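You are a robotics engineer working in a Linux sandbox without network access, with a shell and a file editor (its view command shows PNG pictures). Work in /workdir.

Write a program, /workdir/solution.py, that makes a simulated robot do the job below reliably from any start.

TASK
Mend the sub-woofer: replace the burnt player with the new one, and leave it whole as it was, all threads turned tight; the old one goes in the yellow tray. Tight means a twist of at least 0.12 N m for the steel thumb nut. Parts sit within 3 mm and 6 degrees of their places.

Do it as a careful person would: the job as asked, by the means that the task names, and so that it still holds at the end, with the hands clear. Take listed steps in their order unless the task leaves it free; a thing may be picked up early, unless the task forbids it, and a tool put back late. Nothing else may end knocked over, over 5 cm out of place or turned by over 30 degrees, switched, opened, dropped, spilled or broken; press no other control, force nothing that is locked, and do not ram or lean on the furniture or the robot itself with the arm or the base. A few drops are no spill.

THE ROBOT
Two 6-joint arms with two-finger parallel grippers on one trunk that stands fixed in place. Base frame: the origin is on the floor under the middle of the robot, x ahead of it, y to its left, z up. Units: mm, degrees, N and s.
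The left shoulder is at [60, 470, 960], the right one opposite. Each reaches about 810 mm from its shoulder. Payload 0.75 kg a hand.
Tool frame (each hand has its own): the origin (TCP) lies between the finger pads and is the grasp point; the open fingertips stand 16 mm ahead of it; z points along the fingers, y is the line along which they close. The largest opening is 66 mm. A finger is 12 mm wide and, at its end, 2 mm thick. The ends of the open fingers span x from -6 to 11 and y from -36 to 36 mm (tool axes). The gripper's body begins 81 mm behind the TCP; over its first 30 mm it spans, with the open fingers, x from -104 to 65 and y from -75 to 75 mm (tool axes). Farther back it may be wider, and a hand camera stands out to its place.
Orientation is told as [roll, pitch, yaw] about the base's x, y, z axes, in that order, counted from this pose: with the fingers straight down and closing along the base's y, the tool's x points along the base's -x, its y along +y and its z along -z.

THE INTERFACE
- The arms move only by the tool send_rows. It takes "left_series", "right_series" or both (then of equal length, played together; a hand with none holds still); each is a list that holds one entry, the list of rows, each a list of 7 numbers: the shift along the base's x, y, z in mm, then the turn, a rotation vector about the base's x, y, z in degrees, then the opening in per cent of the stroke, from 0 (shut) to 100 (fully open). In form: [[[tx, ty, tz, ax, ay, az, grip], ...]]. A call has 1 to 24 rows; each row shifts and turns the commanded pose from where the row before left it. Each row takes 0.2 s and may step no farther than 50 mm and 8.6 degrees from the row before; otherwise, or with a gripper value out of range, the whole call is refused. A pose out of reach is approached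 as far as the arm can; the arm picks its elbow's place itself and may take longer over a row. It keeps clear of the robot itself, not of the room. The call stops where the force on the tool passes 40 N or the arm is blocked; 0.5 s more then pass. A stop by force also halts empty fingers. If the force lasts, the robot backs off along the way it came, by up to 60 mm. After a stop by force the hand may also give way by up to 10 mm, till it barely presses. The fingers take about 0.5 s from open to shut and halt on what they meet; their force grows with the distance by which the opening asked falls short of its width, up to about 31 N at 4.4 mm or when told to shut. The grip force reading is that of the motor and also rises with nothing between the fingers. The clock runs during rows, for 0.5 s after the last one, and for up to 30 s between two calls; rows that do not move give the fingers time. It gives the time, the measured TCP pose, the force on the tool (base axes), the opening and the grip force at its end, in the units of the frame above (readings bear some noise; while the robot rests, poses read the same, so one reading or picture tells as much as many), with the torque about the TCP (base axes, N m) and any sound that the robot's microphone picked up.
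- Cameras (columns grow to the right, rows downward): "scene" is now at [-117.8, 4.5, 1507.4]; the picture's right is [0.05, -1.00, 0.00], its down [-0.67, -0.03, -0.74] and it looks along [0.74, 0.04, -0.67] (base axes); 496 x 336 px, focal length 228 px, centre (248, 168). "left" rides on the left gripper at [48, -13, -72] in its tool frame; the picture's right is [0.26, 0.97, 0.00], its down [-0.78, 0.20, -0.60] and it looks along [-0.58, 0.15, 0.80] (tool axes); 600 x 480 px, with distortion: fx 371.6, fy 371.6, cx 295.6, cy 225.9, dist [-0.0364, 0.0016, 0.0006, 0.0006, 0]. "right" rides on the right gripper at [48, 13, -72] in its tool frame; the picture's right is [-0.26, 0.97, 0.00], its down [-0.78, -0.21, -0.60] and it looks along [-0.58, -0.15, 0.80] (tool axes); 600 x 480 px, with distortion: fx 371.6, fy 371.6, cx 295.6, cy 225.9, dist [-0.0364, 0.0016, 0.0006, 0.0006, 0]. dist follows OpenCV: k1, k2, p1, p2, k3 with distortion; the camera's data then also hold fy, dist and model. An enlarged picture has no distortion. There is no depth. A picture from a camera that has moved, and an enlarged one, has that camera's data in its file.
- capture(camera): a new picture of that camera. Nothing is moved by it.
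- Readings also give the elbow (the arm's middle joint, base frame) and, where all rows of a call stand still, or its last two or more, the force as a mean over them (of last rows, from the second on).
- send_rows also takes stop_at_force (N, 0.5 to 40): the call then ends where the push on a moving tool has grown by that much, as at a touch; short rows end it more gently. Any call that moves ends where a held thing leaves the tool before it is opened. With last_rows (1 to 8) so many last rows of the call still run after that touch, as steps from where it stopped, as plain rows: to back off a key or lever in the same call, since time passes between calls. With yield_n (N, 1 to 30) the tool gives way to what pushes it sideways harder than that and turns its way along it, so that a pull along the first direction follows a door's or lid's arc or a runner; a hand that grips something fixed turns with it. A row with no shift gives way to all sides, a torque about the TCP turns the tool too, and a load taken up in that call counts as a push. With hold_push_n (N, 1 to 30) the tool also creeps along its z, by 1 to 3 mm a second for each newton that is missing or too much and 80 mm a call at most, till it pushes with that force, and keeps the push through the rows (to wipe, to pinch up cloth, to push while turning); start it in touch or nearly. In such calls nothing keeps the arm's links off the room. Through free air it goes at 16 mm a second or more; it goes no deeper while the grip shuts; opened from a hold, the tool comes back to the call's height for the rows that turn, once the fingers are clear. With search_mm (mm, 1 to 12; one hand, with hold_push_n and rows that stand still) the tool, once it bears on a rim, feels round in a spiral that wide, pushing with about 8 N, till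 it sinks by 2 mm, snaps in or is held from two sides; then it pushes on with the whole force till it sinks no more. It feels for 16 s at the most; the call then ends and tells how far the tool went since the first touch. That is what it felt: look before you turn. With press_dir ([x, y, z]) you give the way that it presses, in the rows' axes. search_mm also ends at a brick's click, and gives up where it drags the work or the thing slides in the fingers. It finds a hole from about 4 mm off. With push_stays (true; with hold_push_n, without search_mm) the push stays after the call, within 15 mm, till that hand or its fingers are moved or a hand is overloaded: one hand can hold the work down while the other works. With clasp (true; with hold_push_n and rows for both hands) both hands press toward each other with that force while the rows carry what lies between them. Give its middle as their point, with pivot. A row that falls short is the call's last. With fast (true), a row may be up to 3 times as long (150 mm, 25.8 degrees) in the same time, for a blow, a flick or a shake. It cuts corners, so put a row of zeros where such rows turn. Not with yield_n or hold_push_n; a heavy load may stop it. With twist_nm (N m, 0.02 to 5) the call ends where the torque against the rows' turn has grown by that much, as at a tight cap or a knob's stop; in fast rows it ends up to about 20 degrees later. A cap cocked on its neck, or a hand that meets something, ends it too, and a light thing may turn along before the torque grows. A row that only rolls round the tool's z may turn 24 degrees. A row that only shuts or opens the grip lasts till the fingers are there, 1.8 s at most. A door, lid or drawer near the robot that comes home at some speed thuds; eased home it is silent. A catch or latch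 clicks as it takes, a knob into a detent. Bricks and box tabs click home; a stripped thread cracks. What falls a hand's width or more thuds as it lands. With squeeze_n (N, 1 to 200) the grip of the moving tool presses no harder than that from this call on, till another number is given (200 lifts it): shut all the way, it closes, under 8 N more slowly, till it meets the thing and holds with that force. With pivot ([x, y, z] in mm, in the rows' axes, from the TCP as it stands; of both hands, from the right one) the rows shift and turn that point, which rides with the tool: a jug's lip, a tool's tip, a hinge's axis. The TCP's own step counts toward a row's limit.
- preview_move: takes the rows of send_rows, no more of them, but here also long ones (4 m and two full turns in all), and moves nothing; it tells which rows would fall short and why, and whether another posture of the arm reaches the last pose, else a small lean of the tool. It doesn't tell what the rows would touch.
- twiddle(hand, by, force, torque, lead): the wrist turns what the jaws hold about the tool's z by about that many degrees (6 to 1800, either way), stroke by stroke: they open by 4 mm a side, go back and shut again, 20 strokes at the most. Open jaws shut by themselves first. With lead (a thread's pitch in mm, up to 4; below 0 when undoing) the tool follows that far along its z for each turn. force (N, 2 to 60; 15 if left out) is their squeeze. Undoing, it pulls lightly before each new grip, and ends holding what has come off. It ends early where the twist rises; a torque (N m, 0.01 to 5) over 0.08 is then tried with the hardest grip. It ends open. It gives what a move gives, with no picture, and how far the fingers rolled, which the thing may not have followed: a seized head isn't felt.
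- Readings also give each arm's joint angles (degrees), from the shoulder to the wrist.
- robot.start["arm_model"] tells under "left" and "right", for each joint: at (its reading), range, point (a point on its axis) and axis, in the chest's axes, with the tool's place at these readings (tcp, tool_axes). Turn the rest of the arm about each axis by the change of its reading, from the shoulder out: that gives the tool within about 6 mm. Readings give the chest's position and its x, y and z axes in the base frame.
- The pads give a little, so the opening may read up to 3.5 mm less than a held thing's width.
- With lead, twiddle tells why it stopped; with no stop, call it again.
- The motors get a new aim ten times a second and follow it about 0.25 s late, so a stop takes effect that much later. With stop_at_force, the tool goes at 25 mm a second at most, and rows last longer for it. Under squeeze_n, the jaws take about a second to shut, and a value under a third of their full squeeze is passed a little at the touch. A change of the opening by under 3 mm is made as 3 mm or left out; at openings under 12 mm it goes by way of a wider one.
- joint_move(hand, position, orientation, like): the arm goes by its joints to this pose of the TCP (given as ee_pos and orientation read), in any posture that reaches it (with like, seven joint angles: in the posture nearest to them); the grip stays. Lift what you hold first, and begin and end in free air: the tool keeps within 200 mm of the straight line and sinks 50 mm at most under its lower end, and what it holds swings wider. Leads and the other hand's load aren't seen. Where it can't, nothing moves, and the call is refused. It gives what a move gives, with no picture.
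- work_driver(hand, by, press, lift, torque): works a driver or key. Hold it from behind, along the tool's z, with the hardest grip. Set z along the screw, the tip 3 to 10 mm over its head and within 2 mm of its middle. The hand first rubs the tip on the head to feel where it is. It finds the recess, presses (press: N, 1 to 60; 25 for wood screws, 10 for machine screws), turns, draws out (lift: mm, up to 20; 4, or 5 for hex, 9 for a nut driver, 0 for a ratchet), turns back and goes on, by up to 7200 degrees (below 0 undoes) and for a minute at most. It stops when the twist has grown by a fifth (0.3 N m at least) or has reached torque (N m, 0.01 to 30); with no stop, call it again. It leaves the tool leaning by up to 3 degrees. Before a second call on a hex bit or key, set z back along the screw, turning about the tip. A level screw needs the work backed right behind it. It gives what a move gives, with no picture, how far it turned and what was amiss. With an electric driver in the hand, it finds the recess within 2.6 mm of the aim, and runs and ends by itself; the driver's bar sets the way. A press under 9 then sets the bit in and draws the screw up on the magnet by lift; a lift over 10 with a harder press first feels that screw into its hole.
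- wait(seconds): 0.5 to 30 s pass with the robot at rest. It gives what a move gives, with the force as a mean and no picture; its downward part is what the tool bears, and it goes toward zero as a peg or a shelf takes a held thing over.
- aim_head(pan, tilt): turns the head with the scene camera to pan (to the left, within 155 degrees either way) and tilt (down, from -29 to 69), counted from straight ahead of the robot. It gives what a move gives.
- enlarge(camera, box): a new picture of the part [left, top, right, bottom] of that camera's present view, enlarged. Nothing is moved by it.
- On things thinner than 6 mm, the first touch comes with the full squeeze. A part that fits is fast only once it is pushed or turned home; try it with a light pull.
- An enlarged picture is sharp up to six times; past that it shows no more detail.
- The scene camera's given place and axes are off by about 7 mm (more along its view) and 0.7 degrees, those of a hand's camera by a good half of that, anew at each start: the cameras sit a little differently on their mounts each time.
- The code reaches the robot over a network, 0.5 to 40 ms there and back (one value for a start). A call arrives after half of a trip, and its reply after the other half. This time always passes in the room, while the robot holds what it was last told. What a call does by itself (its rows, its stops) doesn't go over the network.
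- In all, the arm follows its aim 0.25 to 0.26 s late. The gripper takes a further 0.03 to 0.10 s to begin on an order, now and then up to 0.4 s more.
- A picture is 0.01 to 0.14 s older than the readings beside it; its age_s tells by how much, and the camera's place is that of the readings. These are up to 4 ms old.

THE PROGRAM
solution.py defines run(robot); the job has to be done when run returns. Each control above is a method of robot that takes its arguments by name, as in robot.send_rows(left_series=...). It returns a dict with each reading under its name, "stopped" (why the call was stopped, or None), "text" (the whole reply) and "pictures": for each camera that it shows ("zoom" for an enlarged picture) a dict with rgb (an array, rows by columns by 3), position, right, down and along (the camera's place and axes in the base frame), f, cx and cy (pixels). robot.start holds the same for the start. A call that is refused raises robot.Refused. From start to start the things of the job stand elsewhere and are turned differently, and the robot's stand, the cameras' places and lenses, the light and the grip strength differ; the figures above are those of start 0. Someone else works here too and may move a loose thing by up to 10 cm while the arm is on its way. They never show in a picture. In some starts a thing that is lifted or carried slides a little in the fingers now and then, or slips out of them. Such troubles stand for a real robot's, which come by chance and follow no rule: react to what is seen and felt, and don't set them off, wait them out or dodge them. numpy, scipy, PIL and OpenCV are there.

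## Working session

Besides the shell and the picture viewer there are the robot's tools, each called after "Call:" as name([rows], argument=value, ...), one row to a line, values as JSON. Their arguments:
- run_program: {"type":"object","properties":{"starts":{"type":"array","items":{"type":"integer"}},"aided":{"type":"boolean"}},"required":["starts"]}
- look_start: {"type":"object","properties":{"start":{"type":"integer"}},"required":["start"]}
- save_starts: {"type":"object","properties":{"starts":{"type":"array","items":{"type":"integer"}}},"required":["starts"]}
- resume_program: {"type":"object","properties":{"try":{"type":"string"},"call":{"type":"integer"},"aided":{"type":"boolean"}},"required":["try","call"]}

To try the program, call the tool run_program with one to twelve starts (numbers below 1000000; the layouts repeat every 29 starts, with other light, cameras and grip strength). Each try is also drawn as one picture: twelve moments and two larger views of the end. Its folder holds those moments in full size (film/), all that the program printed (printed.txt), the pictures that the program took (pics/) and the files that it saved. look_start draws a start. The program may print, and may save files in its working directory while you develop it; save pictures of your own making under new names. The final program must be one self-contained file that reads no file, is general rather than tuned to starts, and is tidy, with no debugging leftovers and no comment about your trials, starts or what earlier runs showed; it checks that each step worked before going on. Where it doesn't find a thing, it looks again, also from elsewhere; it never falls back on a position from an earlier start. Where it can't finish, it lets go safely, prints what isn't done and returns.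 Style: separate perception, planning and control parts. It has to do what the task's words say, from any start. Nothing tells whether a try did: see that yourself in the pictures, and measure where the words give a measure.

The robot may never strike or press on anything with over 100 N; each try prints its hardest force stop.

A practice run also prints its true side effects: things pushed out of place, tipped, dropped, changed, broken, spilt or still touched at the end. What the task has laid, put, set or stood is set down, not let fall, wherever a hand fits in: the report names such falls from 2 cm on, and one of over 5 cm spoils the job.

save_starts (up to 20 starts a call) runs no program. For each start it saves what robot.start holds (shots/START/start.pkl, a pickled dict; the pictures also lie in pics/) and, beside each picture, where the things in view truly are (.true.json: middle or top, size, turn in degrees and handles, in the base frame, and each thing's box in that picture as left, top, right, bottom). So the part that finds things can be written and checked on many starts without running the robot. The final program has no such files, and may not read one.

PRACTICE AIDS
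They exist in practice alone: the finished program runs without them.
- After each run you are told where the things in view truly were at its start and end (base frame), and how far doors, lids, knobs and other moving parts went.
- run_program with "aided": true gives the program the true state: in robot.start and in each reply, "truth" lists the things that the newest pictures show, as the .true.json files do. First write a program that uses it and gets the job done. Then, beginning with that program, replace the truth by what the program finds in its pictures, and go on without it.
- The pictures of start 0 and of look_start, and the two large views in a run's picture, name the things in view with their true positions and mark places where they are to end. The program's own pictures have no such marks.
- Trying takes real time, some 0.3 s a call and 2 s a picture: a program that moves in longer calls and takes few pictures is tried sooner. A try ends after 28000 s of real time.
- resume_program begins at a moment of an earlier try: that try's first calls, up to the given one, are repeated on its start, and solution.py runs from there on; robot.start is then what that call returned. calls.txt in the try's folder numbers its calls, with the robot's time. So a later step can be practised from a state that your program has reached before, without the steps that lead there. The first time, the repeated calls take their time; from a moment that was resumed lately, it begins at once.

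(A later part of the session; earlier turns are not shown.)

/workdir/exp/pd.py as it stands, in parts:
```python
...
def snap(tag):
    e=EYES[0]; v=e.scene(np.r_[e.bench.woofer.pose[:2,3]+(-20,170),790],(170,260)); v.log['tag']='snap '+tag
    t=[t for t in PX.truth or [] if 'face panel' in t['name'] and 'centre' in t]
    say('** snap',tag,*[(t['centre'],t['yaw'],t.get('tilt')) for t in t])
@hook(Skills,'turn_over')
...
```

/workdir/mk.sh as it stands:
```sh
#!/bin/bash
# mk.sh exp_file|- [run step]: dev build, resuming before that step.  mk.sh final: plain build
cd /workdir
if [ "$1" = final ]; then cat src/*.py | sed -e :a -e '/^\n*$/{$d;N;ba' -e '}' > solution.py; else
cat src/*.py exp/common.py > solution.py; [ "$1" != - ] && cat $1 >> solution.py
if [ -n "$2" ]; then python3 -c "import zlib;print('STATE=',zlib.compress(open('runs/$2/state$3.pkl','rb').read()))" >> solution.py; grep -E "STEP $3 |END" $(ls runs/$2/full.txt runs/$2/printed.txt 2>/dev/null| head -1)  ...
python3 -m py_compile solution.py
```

```bash
cd /workdir && cat src/h_hand.py
```

```text
# ======================================================================================
# Control: one hand
# ======================================================================================

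STILL = np.zeros(6)


class Hand:
    """The joints are soft and sticky. The tool stops at a repeatable place only if it comes down
    to it the same way each time, and it follows small shifts much better than small turns."""
    STROKE = 66.
    STIFFNESS = np.array([43, 265, 227, 78, 37, 10.])  # of the joints, in N m for a radian
    SAG, DRAG = 5., 12.  # the loads, in N, by which the tool hangs under its aim at rest, and going up
    ROLL_FRICTION = .04  # N m

    def __init__(self, robot, side, calibration):
        self.robot, self.side, self.calibration = robot, side, calibration
        self.arm = calibration.arms[side]
        self.note(robot.start)
        self.told_mount = inv(self.arm.tool) @ View(robot.start["pictures"][side]).read
        calibration.mounts[side] = self.told_mount
        self.grip, self.load, self.sounds = 100., None, ""
        self.aim = moved(self.read, self.SAG * self.give())  # the pose that the rows have commanded
        self.free_lag = STILL  # how the aim differed from the tool when that last came down in free air
        self.slanted = 0.  # the strain that the aim is set aside for

    # ---- readings

    def note(self, reply):
        angles = reply[self.side + "_orientation"]
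        self.read = pose(Rotation.from_euler("xyz", angles, degrees=True).as_matrix() @ FINGERS_DOWN,
                         reply[self.side + "_ee_pos"])
        self.joints = np.array(reply[self.side + "_joint angles"], float)[Kinematics.MOVING]
        self.opening = float(reply[self.side + "_grip_width"])
        self.force = np.array(reply.get(self.side + "_mean force", reply[self.side + "_force"]), float)
        self.twist = -self.read[:3, 2] @ reply[self.side + "_torque"] - self.ROLL_FRICTION  # against a clockwise turn

    @property
    def pose(self):
        return self.calibration.tool(self.side, self.read, self.joints)

    @property
    def strain(self):
        """How far the aim pulls upward on the tool, in mm."""
        return self.aim[2, 3] - self.read[2, 3] - self.free_lag[2]

    def give(self):
        """How the aim has to leave the tool for each newton of a plumb pull."""
        J = self.arm.jacobian(self.joints)
        return J @ np.degrees(np.degrees(J[2]) / 1000 / self.STIFFNESS)

    def miss(self, goal):
        """The way from the fingertips, or from the foot of their load, to where they are at the goal."""
        point = self.load.local[:3, 3] if self.load else TIP * UP
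        return apply(goal, point) - apply(self.pose, point)

    def reading_for(self, goal):
        """What the tool will read when it truly is at the goal."""
        joints = self.joints.copy()
        for waypoint in route(self.arm, self.read, goal, 0)[3::4]:
            joints = self.arm.solve(waypoint, joints)
        read = goal
        for _ in range(3):
            joints = self.arm.solve(within_reach(self.arm, read), joints)
            read = read @ inv(self.calibration.tool(self.side, read, joints)) @ goal
        return within_reach(self.arm, read)

    # ---- moves through free air

    def send(self, steps, grips=None):
        grips = [self.grip] * len(steps) if grips is None else grips
        rows = [[float(value) for value in step] + [float(grip)] for step, grip in zip(steps, grips)]
        self.grip = grips[-1]
        for first in range(0, len(rows), 24):
            try:
                reply = self.robot.send_rows(**{self.side + "_series": [rows[first:first + 24]]})
            except self.robot.Refused as refusal:
                raise Mishap(f"a move was refused: {refusal}") from refusal
            self.note(reply)
            self.sounds += " ".join(line for line in reply["text"].splitlines() if line.startswith("heard"))
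            short = re.search(r"row (\d+).*short by", reply["text"])
            for step in steps[first:first + (int(short[1]) - 1 if short else 24)]:
                self.aim = moved(self.aim, step)
            if reply["stopped"]:
                self.aim, self.free_lag, self.slanted = pose(self.aim[:3, :3], self.read[:3, 3]), STILL, 0.
                if norm(gap(self.aim, self.read)) > 3:
                    self.aim = self.read
            if self.load and self.opening < max(self.load.width - 6, 1):
                part, self.load = self.load, None
                part.place(part.pose)
                raise Lost(part)
            if reply["stopped"] or short:
                raise Mishap(reply["stopped"] or "a move fell short")

    def follow(self, aims, pause=1):
        aims = [self.aim] + aims
        self.send([step for here, there in zip(aims, aims[1:]) for step in split(gap(there, here), 48)] + [STILL] * pause)

    def run_up(self, aim):
        """The pose over an aim from which every joint takes up its play on the way down."""
        outward = self.arm.outward(aim[:3, 3])
        return within_reach(self.arm, shift(*(25 * UP - 2 * outward + 3 * np.cross(UP, outward))) @ aim, 2)

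    def come_down(self, way, aim):
        self.follow(way + [moved(aim, gap(way[-1], aim) * share) for share in (1, .6, .25, 0)], 2)
        self.free_lag, self.slanted = gap(self.aim, self.read), 0.

    def travel(self, goal, via=()):
        """Goes to a pose by way of others, at a height at which hand and load pass over everything."""
        hanging = TIP
        if self.load:
            corners = apply(self.load.local, np.concatenate(self.load.shape.corners))
            hanging = max(TIP, *(-corners @ self.pose[2, :3]), *(-corners @ goal[2, :3]))
        height = self.calibration.box()[2, 3] + CRUISE + hanging + self.read[2, 3] - self.pose[2, 3] + 10
        change = gap(goal, self.pose)
        if norm(change[:2]) < 8 and norm(change[3:]) < 8:
            height = 0
        aim = self.reading_for(goal)
        stops = [self.aim, *[shift(z=height - T[2, 3]) @ T for T in map(self.reading_for, via)], self.run_up(aim)]
        self.come_down([T for here, there in zip(stops, stops[1:]) for T in route(self.arm, here, there, height)], aim)

    def settle(self, goal, across=.5, along=1.5):
        """Comes down to a nearby goal again and again, with a better aim each time, till it is there.
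        The landings scatter, so it gets less choosy as it goes on."""
        wanted = self.reading_for(goal)
        for attempt in range(11):
            miss, twist, leeway = self.miss(goal), gap(wanted, self.read)[3:], .12 * attempt
            askew = attempt < 3 and (norm(twist[:2]) > 1.2 or abs(twist[2]) > .7)
            if attempt and self.force[2] > 7:
                if miss[2] < -3.5:
                    raise Mishap(f"something is in the way of the {self.side} hand")
                goal = shift(z=-miss[2]) @ goal
                miss[2] = (self.force[2] - 5) / 3
            if attempt and not askew and norm(miss[:2]) < across + leeway and abs(miss[2]) < along + leeway:
                return
            aim = moved(self.aim, gap(wanted, self.read)) if askew else shift(*miss * max(1 - attempt / 6, .4)) @ self.aim
            aim = within_reach(self.arm, aim, 3)
            top = self.run_up(aim)
            self.come_down([moved(self.aim, gap(top, self.aim) / 2), top], aim)
        for _ in range(8):
            if abs(self.miss(goal)[2]) > along + 1:
                self.inch(np.clip(self.miss(goal)[2], -3, 4), goal)

    def glide(self, goal):
        """Goes straight to a nearby place without turning."""
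        start = apply(self.pose, TIP * UP)
        for point in np.linspace(start, start + self.miss(goal), int(norm(self.miss(goal)) / 25) + 2)[1:]:
            self.send(split(np.r_[point - apply(self.pose, TIP * UP), 0, 0, 0], 10) + [STILL])

    def rise(self, height):
        strain = self.DRAG * self.give()[2]
        start = moved(self.aim, self.slant(strain) + np.r_[0, 0, max(strain - self.strain, 0), 0, 0, 0])
        self.follow([within_reach(self.arm, shift(z=z) @ start, 3) for z in np.linspace(0, height, int(height / 8) + 2)])

    def withdraw(self):
        """Lets go of what it isn't carrying, and rises clear of the work."""
        if not self.load and self.grip * self.STROKE / 100 < max(self.opening - 2, 1):
            self.ease()
            self.set_grip(self.opening + 10)
        depth = self.calibration.box()[2, 3] + CRUISE + TIP - self.pose[2, 3]
        if depth > 0:
            self.rise(min(depth, 45))
        self.restate_aim()

    def restate_aim(self):
        """Rows only tell changes, and a stop leaves the commanded pose in doubt; this makes it known."""
        angles = Rotation.from_matrix(self.aim[:3, :3] @ FINGERS_DOWN).as_euler("xyz", degrees=True)
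        with suppress(self.robot.Refused):
            self.note(self.robot.joint_move(hand=self.side, position=self.aim[:3, 3].tolist(), orientation=angles.tolist(),
                                            like=np.insert(self.joints, 2, 0).tolist()))

    def retire(self):
        """Goes out of the way of the other arm and of the scene camera."""
        side = np.sign(self.arm.shoulder[1])
        goal = pose(FINGERS_DOWN, self.arm.shoulder + (190, -40 * side, 130))
        if norm(gap(goal, self.pose)[:3]) > 40:
            self.travel(goal)

    # ---- moves in touch

        self.send([STILL], [float(np.clip(100 * opening / self.STROKE, 0, 100))])

    def slant(self, strain):
        """The step aside that makes a plumb force of a strain."""
        give, change, self.slanted = self.give(), strain - self.slanted, strain
        return change * give / give[2] * (1, 1, 0, 1, 1, 1)

    def ease(self, lift=SAG):
        """Takes back what the hand presses or pulls with. With no lift, it just stays in touch."""
        self.slanted = lift * self.give()[2]
        self.send(split(self.free_lag + lift * self.give() - gap(self.aim, self.read), 8) + [STILL])

    def inch(self, height, toward=None):
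        """A short step up or down, steered toward the plumb line through a pose unless that strains the elbow."""
        aside = np.zeros(2) if toward is None else np.clip(.6 * self.miss(toward)[:2], -1, 1)
        outward = self.arm.outward(self.read[:3, 3])[:2]
        push = self.force[:2] @ outward
        if abs(push) > 14:
            aside += outward * (push / 40 - aside @ outward)
        strain = self.strain + height / 2 if abs(self.strain) > 3 or height > 0 else 0
        self.send([np.r_[aside, height, 0, 0, 0] + self.slant(strain), STILL])

    def sink(self, goal, steer_above=0.):
        """Goes down over the goal till it bears lightly, or is 8 mm under it; gives the height left."""
        drag, self.sounds = np.clip(self.force[2], 2, 6), ""
        for _ in range(30):
            height = -self.miss(goal)[2]
            if self.force[2] > drag + 4 or self.strain < -8 or height < -8:
                break
            self.inch(-4 if height > 6 else -2.5, goal if height > steer_above and self.strain > -3 else None)
        return -self.miss(goal)[2]

    def press(self, force):
        """Presses down with up to that force; tells whether something has snapped home."""
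        while self.force[2] < force and norm(self.force) < 35 and self.strain > -60 and "snap" not in self.sounds:
            self.inch(-3 if self.force[2] < 24 else -1.5)
        return "snap" in self.sounds

    def pull(self, height, force, yielding=2.5):
        """Draws straight up with up to that force; tells whether the thing has come free by that height.
        It eases off where more than the thing's own weight has come along by `yielding` mm."""
        start, self.sounds = self.pose, ""
        self.ease()
        while self.force[2] > -force and self.strain < 75:
            self.inch(3, start)
            risen = -self.miss(start)[2]
            if self.force[2] < -11 and "pop" not in self.sounds:
                if risen > yielding:
                    break
            elif risen >= height:
                return True
        self.ease()
        return "pop" in self.sounds

    def bear_down(self, force):
        """Presses on what the fingertips touch with about that force, or as hard as the arm gets to."""
        with suppress(Mishap):
            for _ in range(10):
                if self.force[2] < force - 2:
                    self.send(split(-min(force - self.force[2], 7) * self.give(), 8) + [STILL] * 2)

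    def lift_off(self, goal):
        """Leaves what it bears on till it is as high as the goal; a stretched arm trails far behind its aim."""
        self.ease()
        for _ in range(12):
            if self.miss(goal)[2] > 0:
                self.inch(5, goal)

    def drag(self, goal):
        """Takes what it grips along over the table. Across the arm, the aim has to run far ahead for that."""
        way = unit(self.miss(goal) * (1, 1, 0))
        for _ in range(60):
            miss, across = self.miss(goal) * (1, 1, 0), np.cross(UP, self.arm.outward(self.read[:3, 3]))
            if miss @ way < 3:
                return
            if norm(self.force[:2]) > 28 or norm(gap(self.aim, self.read)[:2]) > 70:
                break
            step = .4 * (miss - way * (miss @ way)) + way * min(miss @ way, 6)
            step += across * (step @ across) + UP * np.clip((self.SAG + 1) * self.give()[2] - self.strain, -5, 5)
            self.send(split(np.r_[step, gap(goal, self.pose)[3:] * (.3, .3, .6)], 5))
        raise Mishap("what the hand drags is stuck")

    def stroke(self, angle, end, count=1, shares=(.5, .5, 0)):
        """Opens, rolls back by the angle, grips and turns by these shares of it toward the pose `end`.
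        Angles run anticlockwise from above. Along the closing line the aim follows the force, not the eye."""
        miss, askew, closing = self.miss(end), gap(end, self.pose)[3:], self.pose[:3, 1]
        outward, push = self.arm.outward(self.read[:3, 3]), self.force * (1, 1, 0) * min(1, 8 / norm(self.force + 1e-6))
        push -= outward * (push @ outward) * (1 - np.sqrt(np.clip(self.arm.slack(self.read) / 150, 0, 1)))
        miss = .5 * (miss - closing * (miss @ closing)) + .07 * push
        fix = np.r_[np.clip(miss, -4, 4), np.clip(.5 * askew, -3, 3) * (norm(askew) > 1.5)]
        roll = np.r_[0, 0, 0, -moved(self.aim, fix)[:3, 2] * angle]
        steps = [share * roll for share in (0, 0, -.5, -.5, 0, *shares)] * count
        steps[1] = fix
        self.send(steps, ([100 * 28 / self.STROKE] * 4 + [0.] * (1 + len(shares))) * count)

    def wind(self, angle, notable):
        """Rolls clockwise by a small angle; gives the twist that the gripped thing then takes.
        A notable twist is the mean of several readings."""
        self.send([np.r_[0, 0, 0, self.aim[:3, 2] * angle]])
        twists = [self.twist]
        while len(twists) < 6 and np.mean(twists) > notable - .03 / len(twists):
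            self.send([STILL])
            twists.append(self.twist)
        return np.mean(twists)


def split(six, pace):
    """A move as rows of at most that many mm, and of a turn that a row allows."""
    count = int(max(1, np.ceil(norm(six[:3]) / pace), np.ceil(norm(six[3:]) / 8.4)))
    return [six / count] * count
```

```bash
cd /workdir && sed -i "s/say('\*\* snap'/say('snap'/" exp/pd.py && grep -n "def say" -A5 exp/common.py && cat tools/snaps.py && ./mk.sh exp/pd.py && cp -r src old/src_071 && (nohup python3 tools/dry.py $(cat /tmp/all29.txt) > /tmp/dry71.txt 2>&1 &) ; ls runs | grep ^070 | tr '\n' ' '; grep -c . runs/070_start3143/full.txt
```

```text
19:def say(*a):
20-    print('%4d %4.0f'%(PX.n,PX.t),*a,file=FULL,flush=True)
21-    if LOUD or '**' in str(a[0]) or a[0]=='END': print(PX.n,'s'+CTX[-1],*a)
22-LOUD=False; Shape.bores=[]
23-def tru(*names):
24-    for t in PX.truth or []:
exec(open('/workdir/tools/v.py').read())
S=[]
for a in sys.argv[1:]:
    r,lo,hi=a.split(':'); S+=[(r,l) for l in loadn(r) if l['tag'].startswith('snap') and int(lo)<=l['n']<=int(hi)]
mont([l['pic']['rgb'] for r,l in S],4 if len(S)>6 else 3,sc=.75 if len(S)>6 else 1,labels=[r[-4:]+' %d '%l['n']+l['tag'][5:] for r,l in S])
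070_start3132 070_start3133 070_start3134 070_start3136 070_start3137 070_start3140 070_start3143 070_start3145 070_start3146 070_start3150 070_start3155 070_start3159 310
```

Call:
run_program(starts=[3161,3163,3165,3167,3170,3172,3175,3177,3180,3183,3186,3188], aided=true)

```text
start 3161: the program crashed; ended at 902 s after 620 calls; force stops 0; side effects: sub cabinet was pushed out of place; picture: runs/071_start3161/film.png
truly, at the start (base frame, mm): new player middle [597.0, -63.0, 756.0], turned 128.0 degrees; sub-woofer face panel middle [495.0, 100.0, 870.0], turned -90.0 degrees; black control knob middle [419.0, 138.0, 890.0], turned -90.0 degrees; black control knob middle [455.0, 138.0, 890.0], turned -90.0 degrees; black control knob middle [491.0, 138.0, 890.0], turned -90.0 degrees; burnt player middle [465.0, 62.0, 866.0], turned -90.0 degrees; yellow tray top [383.0, -103.0, 744.0], turned 105.0 degrees; small sub-woofer middle [495.0, 100.0, 817.0], turned -90.0 degrees; yellow tray middle [383.0, -103.0, 751.0], turned 105.0 degrees; rear right speaker middle [575.0, 475.0, 792.0], turned -90.0 degrees; sub-woofer leaflet middle [759.0, 217.0, 873.0], turned -98.0 degrees; front right speaker middle [575.0, 570.0, 792.0], turned -90.0 degrees
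truly, at the end (base frame, mm): new player middle [597.0, -63.0, 756.0], turned 128.0 degrees; clamp frame middle [384.0, 102.0, 861.0], turned -89.0 degrees; steel thumb nut middle [330.0, 102.0, 871.0], turned -89.0 degrees; steel thumb nut middle [436.0, 103.0, 871.0], turned -89.0 degrees; sub-woofer face panel middle [412.0, 141.0, 870.0], turned -90.0 degrees; black control knob middle [563.0, 310.0, 747.0], turned -119.0 degrees; black control knob middle [418.0, 494.0, 747.0], turned -115.0 degrees; burnt player middle [383.0, 103.0, 866.0], turned -90.0 degrees; yellow tray top [383.0, -103.0, 744.0], turned 105.0 degrees; small sub-woofer middle [412.0, 141.0, 817.0], turned -90.0 degrees; yellow tray middle [383.0, -103.0, 751.0], turned 105.0 degrees; sub-woofer leaflet middle [759.0, 217.0, 873.0], turned -98.0 degrees; rear right speaker middle [575.0, 475.0, 792.0], turned -90.0 degrees
216 sx END
241 s5 ** DROP at 81
Trying again: the face panel is not where it was expected.
248 s5 ** found [-48. 215.  15.] 180 true ([-54.0, 217.0, 17.0], 177)
250 s5 ** righting True left E 40 [415. 320.] 0
290 s5 ** found [ -1. 171.  19.] 0 true ([-5.0, 175.0, 19.0], 0)
413 s5 ** DROP at 103
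Trying again: the face panel is not where it was expected.
420 s5 ** found [-18. 122.  70.] 51 true ([-23.0, 125.0, 70.0], 51)
467 s16 ** DROP at 92
Trying again: the face panel is not where it was expected.
481 s16 ** found [ 46. 229.   9.] 180 true ([32.0, 229.0, 17.0], 177)
483 s16 ** righting False left L 20 [385. 335.] -15
519 s16 ** found [-30. 187.  14.] 180 true ([-38.0, 192.0, 17.0], 177)
Trying again: the face panel still lies on its face.
523 s16 ** righting True left E 33 [445. 320.] -15
563 s16 ** found [ 26. 179.  20.] 0 true ([20.0, 184.0, 19.0], 0)
cycles done
dev

start 3163: the program crashed; ended at 1356 s after 597 calls; force stops 0; side effects: sub cabinet was pushed out of place; picture: runs/071_start3163/film.png
truly, at the start (base frame, mm): new player middle [457.0, -60.0, 756.0], turned -125.0 degrees; clamp frame middle [465.0, 62.0, 861.0], turned -90.0 degrees; sub-woofer face panel middle [495.0, 100.0, 870.0], turned -90.0 degrees; black control knob middle [419.0, 138.0, 890.0], turned -90.0 degrees; black control knob middle [455.0, 138.0, 890.0], turned -90.0 degrees; black control knob middle [491.0, 138.0, 890.0], turned -90.0 degrees; burnt player middle [465.0, 62.0, 866.0], turned -90.0 degrees; yellow tray top [342.0, -100.0, 744.0], turned -79.0 degrees; yellow tray middle [342.0, -100.0, 751.0], turned -79.0 degrees; small sub-woofer middle [495.0, 100.0, 817.0], turned -90.0 degrees
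truly, at the end (base frame, mm): new player middle [457.0, -60.0, 756.0], turned -125.0 degrees; clamp frame middle [403.0, 105.0, 861.0], turned -88.0 degrees; steel thumb nut middle [349.0, 104.0, 871.0], turned -88.0 degrees; steel thumb nut middle [455.0, 106.0, 871.0], turned -88.0 degrees; sub-woofer face panel middle [411.0, 255.0, 813.0], turned -82.0 degrees; black control knob middle [555.0, 328.0, 747.0], turned -90.0 degrees; black control knob middle [601.0, 342.0, 747.0], turned -148.0 degrees; burnt player middle [402.0, 105.0, 866.0], turned -88.0 degrees; yellow tray top [342.0, -100.0, 744.0], turned -79.0 degrees; small sub-woofer middle [431.0, 144.0, 817.0], turned -88.0 degrees; rear right speaker middle [575.0, 475.0, 792.0], turned -90.0 degrees; yellow tray middle [342.0, -100.0, 751.0], turned -79.0 degrees
253 sx END
311 s5 ** DROP at 94
Trying again: the face panel is not where it was expected.
318 s5 ** found [-55. 220.  16.] 180 true ([-51.0, 215.0, 19.0], 177)
320 s5 ** righting True left L 33 [370. 410.] -90
359 s5 ** found [-39. 267.  21.] 0 true ([-33.0, 262.0, 21.0], 0)
376 s16 ** DROP at 112
Trying again: the face panel is not where it was expected.
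449 s16 ** found [ -9.  50. 204.] 1 true ([-12.0, 108.0, 74.0], 56)
Trying again: the face panel was not found.
Trying again: the face panel is not where it was expected.
521 s16 ** found [ -9.  50. 204.] 1 true ([-12.0, 108.0, 74.0], 56)
Trying again: the face panel was not found.
Trying again: the face panel is not where it was expected.
593 s16 ** found [ -9.  50. 204.] 1 true ([-12.0, 108.0, 74.0], 56)
Trying again: the face panel was not found.
<run_path>.Lost: the face panel is not where it was expected

dev

start 3165: the program crashed; ended at 1248 s after 524 calls; force stops 0; side effects: sub cabinet was pushed out of place; picture: runs/071_start3165/film.png
truly, at the start (base frame, mm): new player middle [510.0, -63.0, 756.0], turned -149.0 degrees; sub-woofer face panel middle [495.0, 100.0, 870.0], turned -90.0 degrees; black control knob middle [419.0, 138.0, 890.0], turned -90.0 degrees; black control knob middle [455.0, 138.0, 890.0], turned -90.0 degrees; black control knob middle [491.0, 138.0, 890.0], turned -90.0 degrees; burnt player middle [465.0, 62.0, 866.0], turned -90.0 degrees; yellow tray top [320.0, -114.0, 744.0], turned -87.0 degrees; yellow tray middle [320.0, -114.0, 751.0], turned -87.0 degrees; small sub-woofer middle [495.0, 100.0, 817.0], turned -90.0 degrees
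truly, at the end (base frame, mm): new player middle [510.0, -63.0, 756.0], turned -149.0 degrees; clamp frame middle [389.0, 104.0, 861.0], turned -89.0 degrees; steel thumb nut middle [335.0, 104.0, 871.0], turned -89.0 degrees; steel thumb nut middle [441.0, 105.0, 871.0], turned -89.0 degrees; sub-woofer face panel middle [384.0, 283.0, 809.0], turned -86.0 degrees; black control knob middle [373.0, 454.0, 747.0], turned -90.0 degrees; black control knob middle [417.0, 454.0, 747.0], turned -120.0 degrees; burnt player middle [389.0, 104.0, 866.0], turned -89.0 degrees; yellow tray top [320.0, -114.0, 744.0], turned -87.0 degrees; small sub-woofer middle [418.0, 143.0, 817.0], turned -89.0 degrees; rear right speaker middle [575.0, 476.0, 792.0], turned -91.0 degrees; yellow tray middle [320.0, -114.0, 751.0], turned -87.0 degrees
171 sx END
196 s5 ** DROP at 76
Trying again: the face panel is not where it was expected.
203 s5 ** found [ 21. 219.  14.] 180 true ([22.0, 218.0, 16.0], 177)
205 s5 ** righting False left E 0 [385. 350.] -15
243 s5 ** found [-24. 206.  15.] 180 true ([-21.0, 205.0, 16.0], 177)
Trying again: the face panel still lies on its face.
247 s5 ** righting True left E 40 [400. 350.] 0
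287 s5 ** found [-11. 193.  20.] 0 true ([-8.0, 192.0, 18.0], 0)
305 s16 ** DROP at 116
Trying again: the face panel is not where it was expected.
376 s16 ** found [ -4.  44. 208.] 0 true ([-30.0, 140.0, 67.0], 48)
Trying again: the face panel was not found.
Trying again: the face panel is not where it was expected.
448 s16 ** found [ -4.  44. 208.] 0 true ([-30.0, 140.0, 67.0], 48)
Trying again: the face panel was not found.
Trying again: the face panel is not where it was expected.
520 s16 ** found [ -4.  44. 208.] 0 true ([-30.0, 140.0, 67.0], 48)
Trying again: the face panel was not found.
<run_path>.Lost: the face panel is not where it was expected

dev

start 3167: the program crashed; ended at 428 s after 308 calls; force stops 0; side effects: sub panel is still touched; picture: runs/071_start3167/film.png
truly, at the start (base frame, mm): new player middle [496.0, -46.0, 756.0], turned -176.0 degrees; sub-woofer face panel middle [445.0, 100.0, 870.0], turned -90.0 degrees; black control knob middle [369.0, 138.0, 890.0], turned -90.0 degrees; black control knob middle [405.0, 138.0, 890.0], turned -90.0 degrees; black control knob middle [441.0, 138.0, 890.0], turned -90.0 degrees; burnt player middle [415.0, 62.0, 866.0], turned -90.0 degrees; yellow tray top [363.0, -86.0, 744.0], turned -121.0 degrees; small sub-woofer middle [445.0, 100.0, 817.0], turned -90.0 degrees; yellow tray middle [363.0, -86.0, 751.0], turned -121.0 degrees; rear right speaker middle [525.0, 475.0, 792.0], turned -90.0 degrees; sub-woofer leaflet middle [718.0, 199.0, 873.0], turned -98.0 degrees
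truly, at the end (base frame, mm): new player middle [496.0, -46.0, 756.0], turned -176.0 degrees; clamp frame middle [379.0, 93.0, 861.0], turned -91.0 degrees; steel thumb nut middle [325.0, 94.0, 871.0], turned -91.0 degrees; steel thumb nut middle [431.0, 93.0, 871.0], turned -91.0 degrees; sub-woofer face panel middle [345.0, 413.0, 1008.0], turned 90.0 degrees; black control knob middle [523.0, 306.0, 747.0], turned -90.0 degrees; black control knob middle [568.0, 261.0, 747.0], turned -90.0 degrees; black control knob middle [570.0, 320.0, 747.0], turned -91.0 degrees; burnt player middle [378.0, 94.0, 866.0], turned -91.0 degrees; yellow tray top [363.0, -86.0, 744.0], turned -121.0 degrees; rear right speaker middle [525.0, 475.0, 792.0], turned -90.0 degrees; small sub-woofer middle [408.0, 131.0, 817.0], turned -91.0 degrees; front right speaker middle [525.0, 570.0, 792.0], turned -90.0 degrees; sub-woofer leaflet middle [718.0, 199.0, 873.0], turned -98.0 degrees; yellow audio lead middle [333.0, 652.0, 742.0]; red audio lead middle [405.0, 665.0, 743.0]
165 sx END
230 s5 ** DROP at 82
Trying again: the face panel is not where it was expected.
237 s5 ** found [-61. 211.  14.] 180 true ([-60.0, 212.0, 16.0], 177)
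239 s5 ** righting False left L 0 [340. 425.] 0
278 s5 ** found [-67. 284.  14.] 180 true ([-67.0, 285.0, 16.0], 177)
Trying again: the face panel still lies on its face.
282 s5 ** righting True left L 40 [385. 350.] 105
Trying again: a move fell short.
Trying again: a move fell short.
Trying again: a move fell short.
Trying again: a move fell short.
<run_path>.Mishap: a move fell short

dev

start 3170: the program crashed; ended at 1039 s after 671 calls; force stops 0; side effects: sub cabinet was pushed out of place; sub panel is still touched; picture: runs/071_start3170/film.png
truly, at the start (base frame, mm): new player middle [481.0, -124.0, 756.0], turned -123.0 degrees; sub-woofer face panel middle [495.0, 100.0, 870.0], turned -90.0 degrees; black control knob middle [419.0, 138.0, 890.0], turned -90.0 degrees; black control knob middle [455.0, 138.0, 890.0], turned -90.0 degrees; black control knob middle [491.0, 138.0, 890.0], turned -90.0 degrees; burnt player middle [465.0, 62.0, 866.0], turned -90.0 degrees; yellow tray top [335.0, -75.0, 744.0], turned -99.0 degrees; yellow tray middle [335.0, -75.0, 751.0], turned -99.0 degrees; small sub-woofer middle [495.0, 100.0, 817.0], turned -90.0 degrees
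truly, at the end (base frame, mm): new player middle [481.0, -124.0, 756.0], turned -123.0 degrees; clamp frame middle [414.0, 70.0, 861.0], turned -88.0 degrees; steel thumb nut middle [360.0, 69.0, 871.0], turned -88.0 degrees; steel thumb nut middle [466.0, 72.0, 871.0], turned -88.0 degrees; sub-woofer face panel middle [384.0, 351.0, 1018.0], turned 95.0 degrees; black control knob middle [539.0, 334.0, 747.0], turned -88.0 degrees; black control knob middle [356.0, 509.0, 747.0], turned -103.0 degrees; burnt player middle [413.0, 70.0, 866.0], turned -88.0 degrees; yellow tray top [335.0, -75.0, 744.0], turned -99.0 degrees; small sub-woofer middle [441.0, 109.0, 817.0], turned -88.0 degrees; rear right speaker middle [575.0, 475.0, 792.0], turned -90.0 degrees; sub-woofer leaflet middle [770.0, 239.0, 873.0], turned -91.0 degrees; front right speaker middle [575.0, 570.0, 792.0], turned -90.0 degrees
170 sx END
248 s5 ** DROP at 81
Trying again: the face panel is not where it was expected.
255 s5 ** found [-48. 223.  12.] 180 true ([-46.0, 221.0, 18.0], 177)
257 s5 ** righting False left L 0 [400. 350.] -15
298 s5 ** found [-20. 193.  15.] 180 true ([-18.0, 191.0, 18.0], 177)
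Trying again: the face panel still lies on its face.
302 s5 ** righting True left E 40 [400. 335.] 0
343 s5 ** found [-23. 177.  20.] 0 true ([-20.0, 176.0, 20.0], 0)
361 s16 ** DROP at 86
Trying again: the face panel is not where it was expected.
375 s16 ** found [-69. 122.  70.] 51 true ([-71.0, 119.0, 70.0], 51)
523 s5 ** DROP at 83
Trying again: the face panel is not where it was expected.
530 s5 ** found [-69. 204.  14.] 180 true ([-67.0, 203.0, 17.0], 177)
532 s5 ** righting True left L 33 [340. 335.] -90
573 s5 ** found [-81. 173.  20.] 0 true ([-77.0, 172.0, 19.0], 0)
621 s16 ** DROP at 89
Trying again: the face panel is not where it was expected.
639 s16 ** found [-51. 253.  10.] 180 true ([-54.0, 248.0, 17.0], 177)
641 s16 ** righting True left L 33 [370. 320.] 90
Trying again: a move fell short.
Trying again: a move fell short.
Trying again: a move fell short.
Trying again: a move fell short.
Trying again: a move fell short.
<run_path>.Mishap: a move fell short

dev

start 3172: the program crashed; ended at 444 s after 309 calls; force stops 0; side effects: sub cabinet was pushed out of place; picture: runs/071_start3172/film.png
truly, at the start (base frame, mm): new player middle [390.0, 305.0, 756.0], turned 7.0 degrees; sub-woofer face panel middle [495.0, 150.0, 870.0], turned -90.0 degrees; black control knob middle [455.0, 188.0, 890.0], turned -90.0 degrees; black control knob middle [491.0, 188.0, 890.0], turned -90.0 degrees; burnt player middle [465.0, 112.0, 866.0], turned -90.0 degrees; yellow tray top [397.0, -15.0, 744.0], turned -111.0 degrees; yellow tray middle [397.0, -15.0, 751.0], turned -111.0 degrees; small sub-woofer middle [495.0, 150.0, 817.0], turned -90.0 degrees; rear right speaker middle [575.0, 525.0, 792.0], turned -90.0 degrees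; front right speaker middle [575.0, 620.0, 792.0], turned -90.0 degrees
truly, at the end (base frame, mm): new player middle [373.0, 483.0, 756.0], turned -89.0 degrees; clamp frame middle [416.0, 139.0, 861.0], turned -85.0 degrees; sub-woofer face panel middle [443.0, 390.0, 758.0], turned 103.0 degrees; black control knob middle [593.0, 357.0, 747.0], turned -87.0 degrees; black control knob middle [293.0, 350.0, 747.0], turned -131.0 degrees; burnt player middle [416.0, 139.0, 866.0], turned -86.0 degrees; yellow tray top [397.0, -15.0, 744.0], turned -111.0 degrees; small sub-woofer middle [442.0, 180.0, 817.0], turned -86.0 degrees; rear right speaker middle [575.0, 525.0, 792.0], turned -90.0 degrees; front right speaker middle [575.0, 620.0, 792.0], turned -90.0 degrees; yellow audio lead middle [382.0, 703.0, 742.0]; red audio lead middle [455.0, 715.0, 743.0]
252 sx END
280 s5 ** DROP at 116
Trying again: the face panel is not where it was expected.
287 s5 ** found [ 16. 210.  16.] 180 true ([12.0, 214.0, 17.0], 177)
Trying again: no way was found to move the overturned face panel.
Trying again: no way was found to move the overturned face panel.
Trying again: no way was found to move the overturned face panel.
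Trying again: no way was found to move the overturned face panel.
Trying again: no way was found to move the overturned face panel.
<run_path>.NoRoom: no way was found to move the overturned face panel

dev

start 3175: the program crashed; ended at 565 s after 402 calls; force stops 0; side effects: sub cabinet was pushed out of place; picture: runs/071_start3175/film.png
truly, at the start (base frame, mm): new player middle [524.0, -43.0, 756.0], turned -144.0 degrees; sub-woofer face panel middle [545.0, 150.0, 870.0], turned -90.0 degrees; black control knob middle [469.0, 188.0, 890.0], turned -90.0 degrees; black control knob middle [505.0, 188.0, 890.0], turned -90.0 degrees; black control knob middle [541.0, 188.0, 890.0], turned -90.0 degrees; burnt player middle [515.0, 112.0, 866.0], turned -90.0 degrees; yellow tray top [382.0, -22.0, 744.0], turned 85.0 degrees; yellow tray middle [382.0, -22.0, 751.0], turned 85.0 degrees; small sub-woofer middle [545.0, 150.0, 817.0], turned -90.0 degrees
truly, at the end (base frame, mm): new player middle [524.0, -43.0, 756.0], turned -144.0 degrees; clamp frame middle [443.0, 151.0, 861.0], turned -87.0 degrees; steel thumb nut middle [389.0, 149.0, 871.0], turned -87.0 degrees; sub-woofer face panel middle [426.0, 412.0, 761.0], turned 99.0 degrees; black control knob middle [379.0, 483.0, 748.0], turned -86.0 degrees; black control knob middle [605.0, 376.0, 747.0], turned -87.0 degrees; black control knob middle [432.0, 516.0, 747.0], turned -69.0 degrees; burnt player middle [442.0, 152.0, 866.0], turned -87.0 degrees; yellow tray top [382.0, -22.0, 744.0], turned 85.0 degrees; small sub-woofer middle [470.0, 191.0, 817.0], turned -87.0 degrees; rear right speaker middle [625.0, 525.0, 792.0], turned -90.0 degrees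; yellow audio lead middle [432.0, 703.0, 742.0]; front right speaker middle [625.0, 620.0, 792.0], turned -90.0 degrees; red audio lead middle [505.0, 715.0, 743.0]
306 sx END
373 s5 ** DROP at 114
Trying again: the face panel is not where it was expected.
380 s5 ** found [-20. 222.  15.] 176 true ([-14.0, 218.0, 21.0], 174)
Trying again: no way was found to move the overturned face panel.
Trying again: no way was found to move the overturned face panel.
Trying again: no way was found to move the overturned face panel.
Trying again: no way was found to move the overturned face panel.
Trying again: no way was found to move the overturned face panel.
<run_path>.NoRoom: no way was found to move the overturned face panel

dev

start 3177: the program crashed; ended at 383 s after 280 calls; force stops 0; side effects: sub cabinet was pushed out of place; sub panel is still touched; picture: runs/071_start3177/film.png
truly, at the start (base frame, mm): new player middle [442.0, -141.0, 756.0], turned -19.0 degrees; sub-woofer face panel middle [445.0, 50.0, 870.0], turned -90.0 degrees; black control knob middle [369.0, 88.0, 890.0], turned -90.0 degrees; black control knob middle [405.0, 88.0, 890.0], turned -90.0 degrees; black control knob middle [441.0, 88.0, 890.0], turned -90.0 degrees; burnt player middle [415.0, 12.0, 866.0], turned -90.0 degrees; yellow tray top [304.0, -154.0, 744.0], turned -79.0 degrees; small sub-woofer middle [445.0, 50.0, 817.0], turned -90.0 degrees; yellow tray middle [304.0, -154.0, 751.0], turned -79.0 degrees; sub-woofer leaflet middle [703.0, 163.0, 873.0], turned -85.0 degrees; rear right speaker middle [525.0, 425.0, 792.0], turned -90.0 degrees
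truly, at the end (base frame, mm): new player middle [442.0, -141.0, 756.0], turned -19.0 degrees; clamp frame middle [354.0, 65.0, 861.0], turned -88.0 degrees; steel thumb nut middle [301.0, 64.0, 871.0], turned -88.0 degrees; steel thumb nut middle [407.0, 68.0, 871.0], turned -88.0 degrees; sub-woofer face panel middle [349.0, 361.0, 1030.0], turned 96.0 degrees; black control knob middle [488.0, 279.0, 747.0], turned -150.0 degrees; black control knob middle [550.0, 248.0, 747.0], turned -88.0 degrees; burnt player middle [354.0, 66.0, 866.0], turned -88.0 degrees; yellow tray top [304.0, -154.0, 744.0], turned -79.0 degrees; rear right speaker middle [525.0, 425.0, 792.0], turned -90.0 degrees; small sub-woofer middle [383.0, 105.0, 817.0], turned -88.0 degrees; front right speaker middle [525.0, 520.0, 792.0], turned -90.0 degrees; sub-woofer leaflet middle [703.0, 163.0, 873.0], turned -85.0 degrees; yellow audio lead middle [333.0, 602.0, 742.0]; red audio lead middle [405.0, 615.0, 743.0]; test player middle [525.0, 633.0, 777.0], turned -90.0 degrees
219 sx END
243 s5 ** DROP at 82
Trying again: the face panel is not where it was expected.
250 s5 ** found [-28. 260.  17.] 176 true ([-33.0, 263.0, 18.0], 177)
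252 s5 ** righting True left L 33 [340. 320.] 75
Trying again: a move fell short.
Trying again: a move fell short.
Trying again: a move fell short.
Trying again: a move fell short.
Trying again: a move fell short.
<run_path>.Mishap: a move fell short

dev

start 3180: the program crashed; ended at 345 s after 247 calls; force stops 0; side effects: sub cabinet was pushed out of place; sub panel is still touched; picture: runs/071_start3180/film.png
truly, at the start (base frame, mm): new player middle [549.0, -58.0, 756.0], turned -17.0 degrees; sub-woofer face panel middle [495.0, 100.0, 870.0], turned -90.0 degrees; black control knob middle [419.0, 138.0, 890.0], turned -90.0 degrees; black control knob middle [455.0, 138.0, 890.0], turned -90.0 degrees; black control knob middle [491.0, 138.0, 890.0], turned -90.0 degrees; burnt player middle [465.0, 62.0, 866.0], turned -90.0 degrees; yellow tray top [314.0, -90.0, 744.0], turned -87.0 degrees; yellow tray middle [314.0, -90.0, 751.0], turned -87.0 degrees; small sub-woofer middle [495.0, 100.0, 817.0], turned -90.0 degrees
truly, at the end (base frame, mm): new player middle [549.0, -58.0, 756.0], turned -17.0 degrees; clamp frame middle [392.0, 114.0, 861.0], turned -89.0 degrees; steel thumb nut middle [338.0, 113.0, 871.0], turned -89.0 degrees; steel thumb nut middle [444.0, 115.0, 871.0], turned -89.0 degrees; sub-woofer face panel middle [380.0, 392.0, 998.0], turned 94.0 degrees; black control knob middle [518.0, 335.0, 747.0], turned -89.0 degrees; black control knob middle [382.0, 516.0, 747.0], turned -89.0 degrees; burnt player middle [392.0, 114.0, 866.0], turned -89.0 degrees; yellow tray top [314.0, -90.0, 744.0], turned -87.0 degrees; small sub-woofer middle [420.0, 153.0, 817.0], turned -89.0 degrees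; rear right speaker middle [575.0, 475.0, 792.0], turned -90.0 degrees; sub-woofer leaflet middle [727.0, 195.0, 873.0], turned -90.0 degrees; front right speaker middle [575.0, 570.0, 792.0], turned -90.0 degrees; yellow audio lead middle [382.0, 653.0, 742.0]; red audio lead middle [455.0, 665.0, 743.0]; test player middle [575.0, 683.0, 777.0], turned -90.0 degrees
184 sx END
208 s5 ** DROP at 89
Trying again: the face panel is not where it was expected.
215 s5 ** found [-38. 248.  13.] 180 true ([-43.0, 247.0, 19.0], 177)
217 s5 ** righting True left L 33 [370. 365.] 90
Trying again: a move fell short.
Trying again: a move fell short.
Trying again: a move fell short.
Trying again: a move fell short.
Trying again: a move fell short.
<run_path>.Mishap: a move fell short

dev

start 3183: the program crashed; ended at 1011 s after 625 calls; force stops 0; side effects: sub cabinet was pushed out of place; sub panel is still touched; picture: runs/071_start3183/film.png
truly, at the start (base frame, mm): new player middle [500.0, -146.0, 756.0], turned 23.0 degrees; sub-woofer face panel middle [445.0, 0.0, 870.0], turned -90.0 degrees; black control knob middle [369.0, 38.0, 890.0], turned -90.0 degrees; black control knob middle [405.0, 38.0, 890.0], turned -90.0 degrees; black control knob middle [441.0, 38.0, 890.0], turned -90.0 degrees; burnt player middle [415.0, -38.0, 866.0], turned -90.0 degrees; yellow tray top [330.0, -199.0, 744.0], turned -79.0 degrees; small sub-woofer middle [445.0, 0.0, 817.0], turned -90.0 degrees; yellow tray middle [330.0, -199.0, 751.0], turned -79.0 degrees; rear right speaker middle [525.0, 375.0, 792.0], turned -90.0 degrees; sub-woofer leaflet middle [719.0, 78.0, 873.0], turned -90.0 degrees
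truly, at the end (base frame, mm): new player middle [500.0, -146.0, 756.0], turned 23.0 degrees; clamp frame middle [347.0, 29.0, 861.0], turned -80.0 degrees; steel thumb nut middle [294.0, 19.0, 871.0], turned -80.0 degrees; steel thumb nut middle [398.0, 38.0, 871.0], turned -80.0 degrees; sub-woofer face panel middle [357.0, 264.0, 974.0], turned 103.0 degrees; black control knob middle [503.0, 231.0, 747.0], turned -80.0 degrees; black control knob middle [547.0, 186.0, 747.0], turned -109.0 degrees; burnt player middle [347.0, 29.0, 866.0], turned -80.0 degrees; yellow tray top [330.0, -199.0, 744.0], turned -79.0 degrees; small sub-woofer middle [369.0, 71.0, 817.0], turned -80.0 degrees; rear right speaker middle [525.0, 375.0, 792.0], turned -90.0 degrees; front right speaker middle [525.0, 470.0, 792.0], turned -90.0 degrees; sub-woofer leaflet middle [719.0, 78.0, 873.0], turned -90.0 degrees; yellow tray middle [330.0, -199.0, 751.0], turned -79.0 degrees; red audio lead middle [405.0, 565.0, 743.0]; yellow audio lead middle [333.0, 552.0, 742.0]
193 sx END
258 s5 ** DROP at 105
Trying again: the face panel is not where it was expected.
265 s5 ** found [ 45. 223.  12.] 176 true ([39.0, 225.0, 19.0], 177)
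267 s5 ** righting True left L 33 [370. 290.] -75
Trying again: a move fell short.
275 s5 ** righting True left L 33 [355. 320.] -75
313 s5 ** found [ 36. 244.  21.] 0 true ([33.0, 247.0, 21.0], 0)
332 s16 ** DROP at 94
Trying again: the face panel is not where it was expected.
383 s16 ** found [ 14. 115.  62.] 42 true ([10.0, 121.0, 72.0], 51)
Trying again: the face panel is not where it was expected.
389 s16 ** found [ 14. 117.  63.] 49 true ([10.0, 121.0, 72.0], 51)
546 s5 ** DROP at 87
Trying again: the face panel is not where it was expected.
553 s5 ** found [ 39. 228.  16.] 180 true ([33.0, 231.0, 19.0], 177)
555 s5 ** righting False left L 0 [355. 275.] 15
594 s5 ** found [ 21. 198.  15.] 180 true ([16.0, 202.0, 19.0], 177)
Trying again: the face panel still lies on its face.
598 s5 ** righting True left L 40 [355. 290.] 90
Trying again: a move fell short.
Trying again: a move fell short.
Trying again: a move fell short.
Trying again: a move fell short.
<run_path>.Mishap: a move fell short

dev

start 3186: the program crashed; ended at 1437 s after 560 calls; force stops 0; side effects: sub cabinet was pushed out of place; picture: runs/071_start3186/film.png
truly, at the start (base frame, mm): new player middle [494.0, -19.0, 756.0], turned 13.0 degrees; clamp frame middle [465.0, 112.0, 861.0], turned -90.0 degrees; sub-woofer face panel middle [495.0, 150.0, 870.0], turned -90.0 degrees; black control knob middle [419.0, 188.0, 890.0], turned -90.0 degrees; black control knob middle [455.0, 188.0, 890.0], turned -90.0 degrees; black control knob middle [491.0, 188.0, 890.0], turned -90.0 degrees; burnt player middle [465.0, 112.0, 866.0], turned -90.0 degrees; yellow tray top [387.0, -5.0, 744.0], turned -90.0 degrees; yellow tray middle [387.0, -5.0, 751.0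], turned -90.0 degrees; small sub-woofer middle [495.0, 150.0, 817.0], turned -90.0 degrees
truly, at the end (base frame, mm): new player middle [494.0, -19.0, 756.0], turned 13.0 degrees; clamp frame middle [418.0, 138.0, 861.0], turned -85.0 degrees; sub-woofer face panel middle [398.0, 277.0, 815.0], turned -86.0 degrees; black control knob middle [561.0, 371.0, 747.0], turned -113.0 degrees; black control knob middle [594.0, 325.0, 747.0], turned -86.0 degrees; black control knob middle [379.0, 487.0, 747.0], turned -86.0 degrees; burnt player middle [417.0, 139.0, 866.0], turned -85.0 degrees; yellow tray top [387.0, -5.0, 744.0], turned -90.0 degrees; small sub-woofer middle [444.0, 179.0, 817.0], turned -85.0 degrees; rear right speaker middle [575.0, 525.0, 792.0], turned -90.0 degrees; front right speaker middle [575.0, 620.0, 792.0], turned -90.0 degrees; yellow audio lead middle [382.0, 703.0, 742.0]; yellow tray middle [387.0, -5.0, 751.0], turned -90.0 degrees
174 sx END
240 s5 ** DROP at 109
Trying again: the face panel is not where it was expected.
247 s5 ** found [-22. 211.  15.] 180 true ([-28.0, 214.0, 17.0], 177)
249 s5 ** righting True left E 40 [385. 350.] -165
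347 s5 ** found [-49. 178.  20.] 0 true ([-40.0, 104.0, 74.0], 90)
Trying again: the face panel was not found.
Trying again: the face panel is not where it was expected.
416 s16 ** found [-47. 179.  20.] 0 true ([-40.0, 105.0, 74.0], 90)
Trying again: the face panel was not found.
Trying again: the face panel is not where it was expected.
485 s16 ** found [-47. 179.  20.] 0 true ([-40.0, 105.0, 74.0], 90)
Trying again: the face panel was not found.
Trying again: the face panel is not where it was expected.
554 s16 ** found [-47. 179.  20.] 0 true ([-40.0, 105.0, 73.0], 90)
Trying again: the face panel was not found.
<run_path>.Lost: the face panel is not where it was expected

dev

start 3188: the program crashed; ended at 600 s after 391 calls; force stops 0; side effects: sub cabinet was pushed out of place; sub panel is still touched; picture: runs/071_start3188/film.png
truly, at the start (base frame, mm): new player middle [542.0, -111.0, 756.0], turned 73.0 degrees; sub-woofer face panel middle [445.0, 100.0, 870.0], turned -90.0 degrees; black control knob middle [369.0, 138.0, 890.0], turned -90.0 degrees; black control knob middle [405.0, 138.0, 890.0], turned -90.0 degrees; black control knob middle [441.0, 138.0, 890.0], turned -90.0 degrees; burnt player middle [415.0, 62.0, 866.0], turned -90.0 degrees; yellow tray top [407.0, -73.0, 744.0], turned -117.0 degrees; small sub-woofer middle [445.0, 100.0, 817.0], turned -90.0 degrees; yellow tray middle [407.0, -73.0, 751.0], turned -117.0 degrees
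truly, at the end (base frame, mm): new player middle [542.0, -111.0, 756.0], turned 73.0 degrees; clamp frame middle [366.0, 82.0, 861.0], turned -90.0 degrees; steel thumb nut middle [312.0, 83.0, 871.0], turned -90.0 degrees; steel thumb nut middle [418.0, 82.0, 871.0], turned -90.0 degrees; sub-woofer face panel middle [372.0, 296.0, 979.0], turned 75.0 degrees; black control knob middle [531.0, 290.0, 747.0], turned -128.0 degrees; black control knob middle [532.0, 334.0, 747.0], turned -92.0 degrees; black control knob middle [577.0, 304.0, 747.0], turned -90.0 degrees; burnt player middle [366.0, 83.0, 866.0], turned -90.0 degrees; yellow tray top [407.0, -73.0, 744.0], turned -117.0 degrees; rear right speaker middle [525.0, 475.0, 792.0], turned -90.0 degrees; front right speaker middle [525.0, 570.0, 792.0], turned -90.0 degrees; small sub-woofer middle [395.0, 120.0, 817.0], turned -90.0 degrees; sub-woofer leaflet middle [725.0, 258.0, 873.0], turned -91.0 degrees; red audio lead middle [405.0, 665.0, 743.0]; test player middle [525.0, 683.0, 777.0], turned -90.0 degrees
210 sx END
234 s5 ** DROP at 89
Trying again: the face panel is not where it was expected.
241 s5 ** found [-35. 221.  14.] 180 true ([-41.0, 220.0, 18.0], 177)
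243 s5 ** righting True left L 33 [355. 425.] -75
281 s5 ** found [-43. 309.  19.] 0 true ([-48.0, 307.0, 20.0], 0)
298 s16 ** DROP at 89
Trying again: the face panel is not where it was expected.
319 s16 ** found [-50. 219.   9.] 180 true ([-60.0, 214.0, 18.0], 177)
321 s16 ** righting False left L 0 [370. 305.] -15
362 s16 ** found [-31. 181.  16.] 180 true ([-37.0, 180.0, 18.0], 177)
Trying again: the face panel still lies on its face.
366 s16 ** righting True left L 33 [385. 350.] 120
Trying again: a move fell short.
Trying again: a move fell short.
Trying again: a move fell short.
Trying again: a move fell short.
<run_path>.Mishap: a move fell short

dev
```

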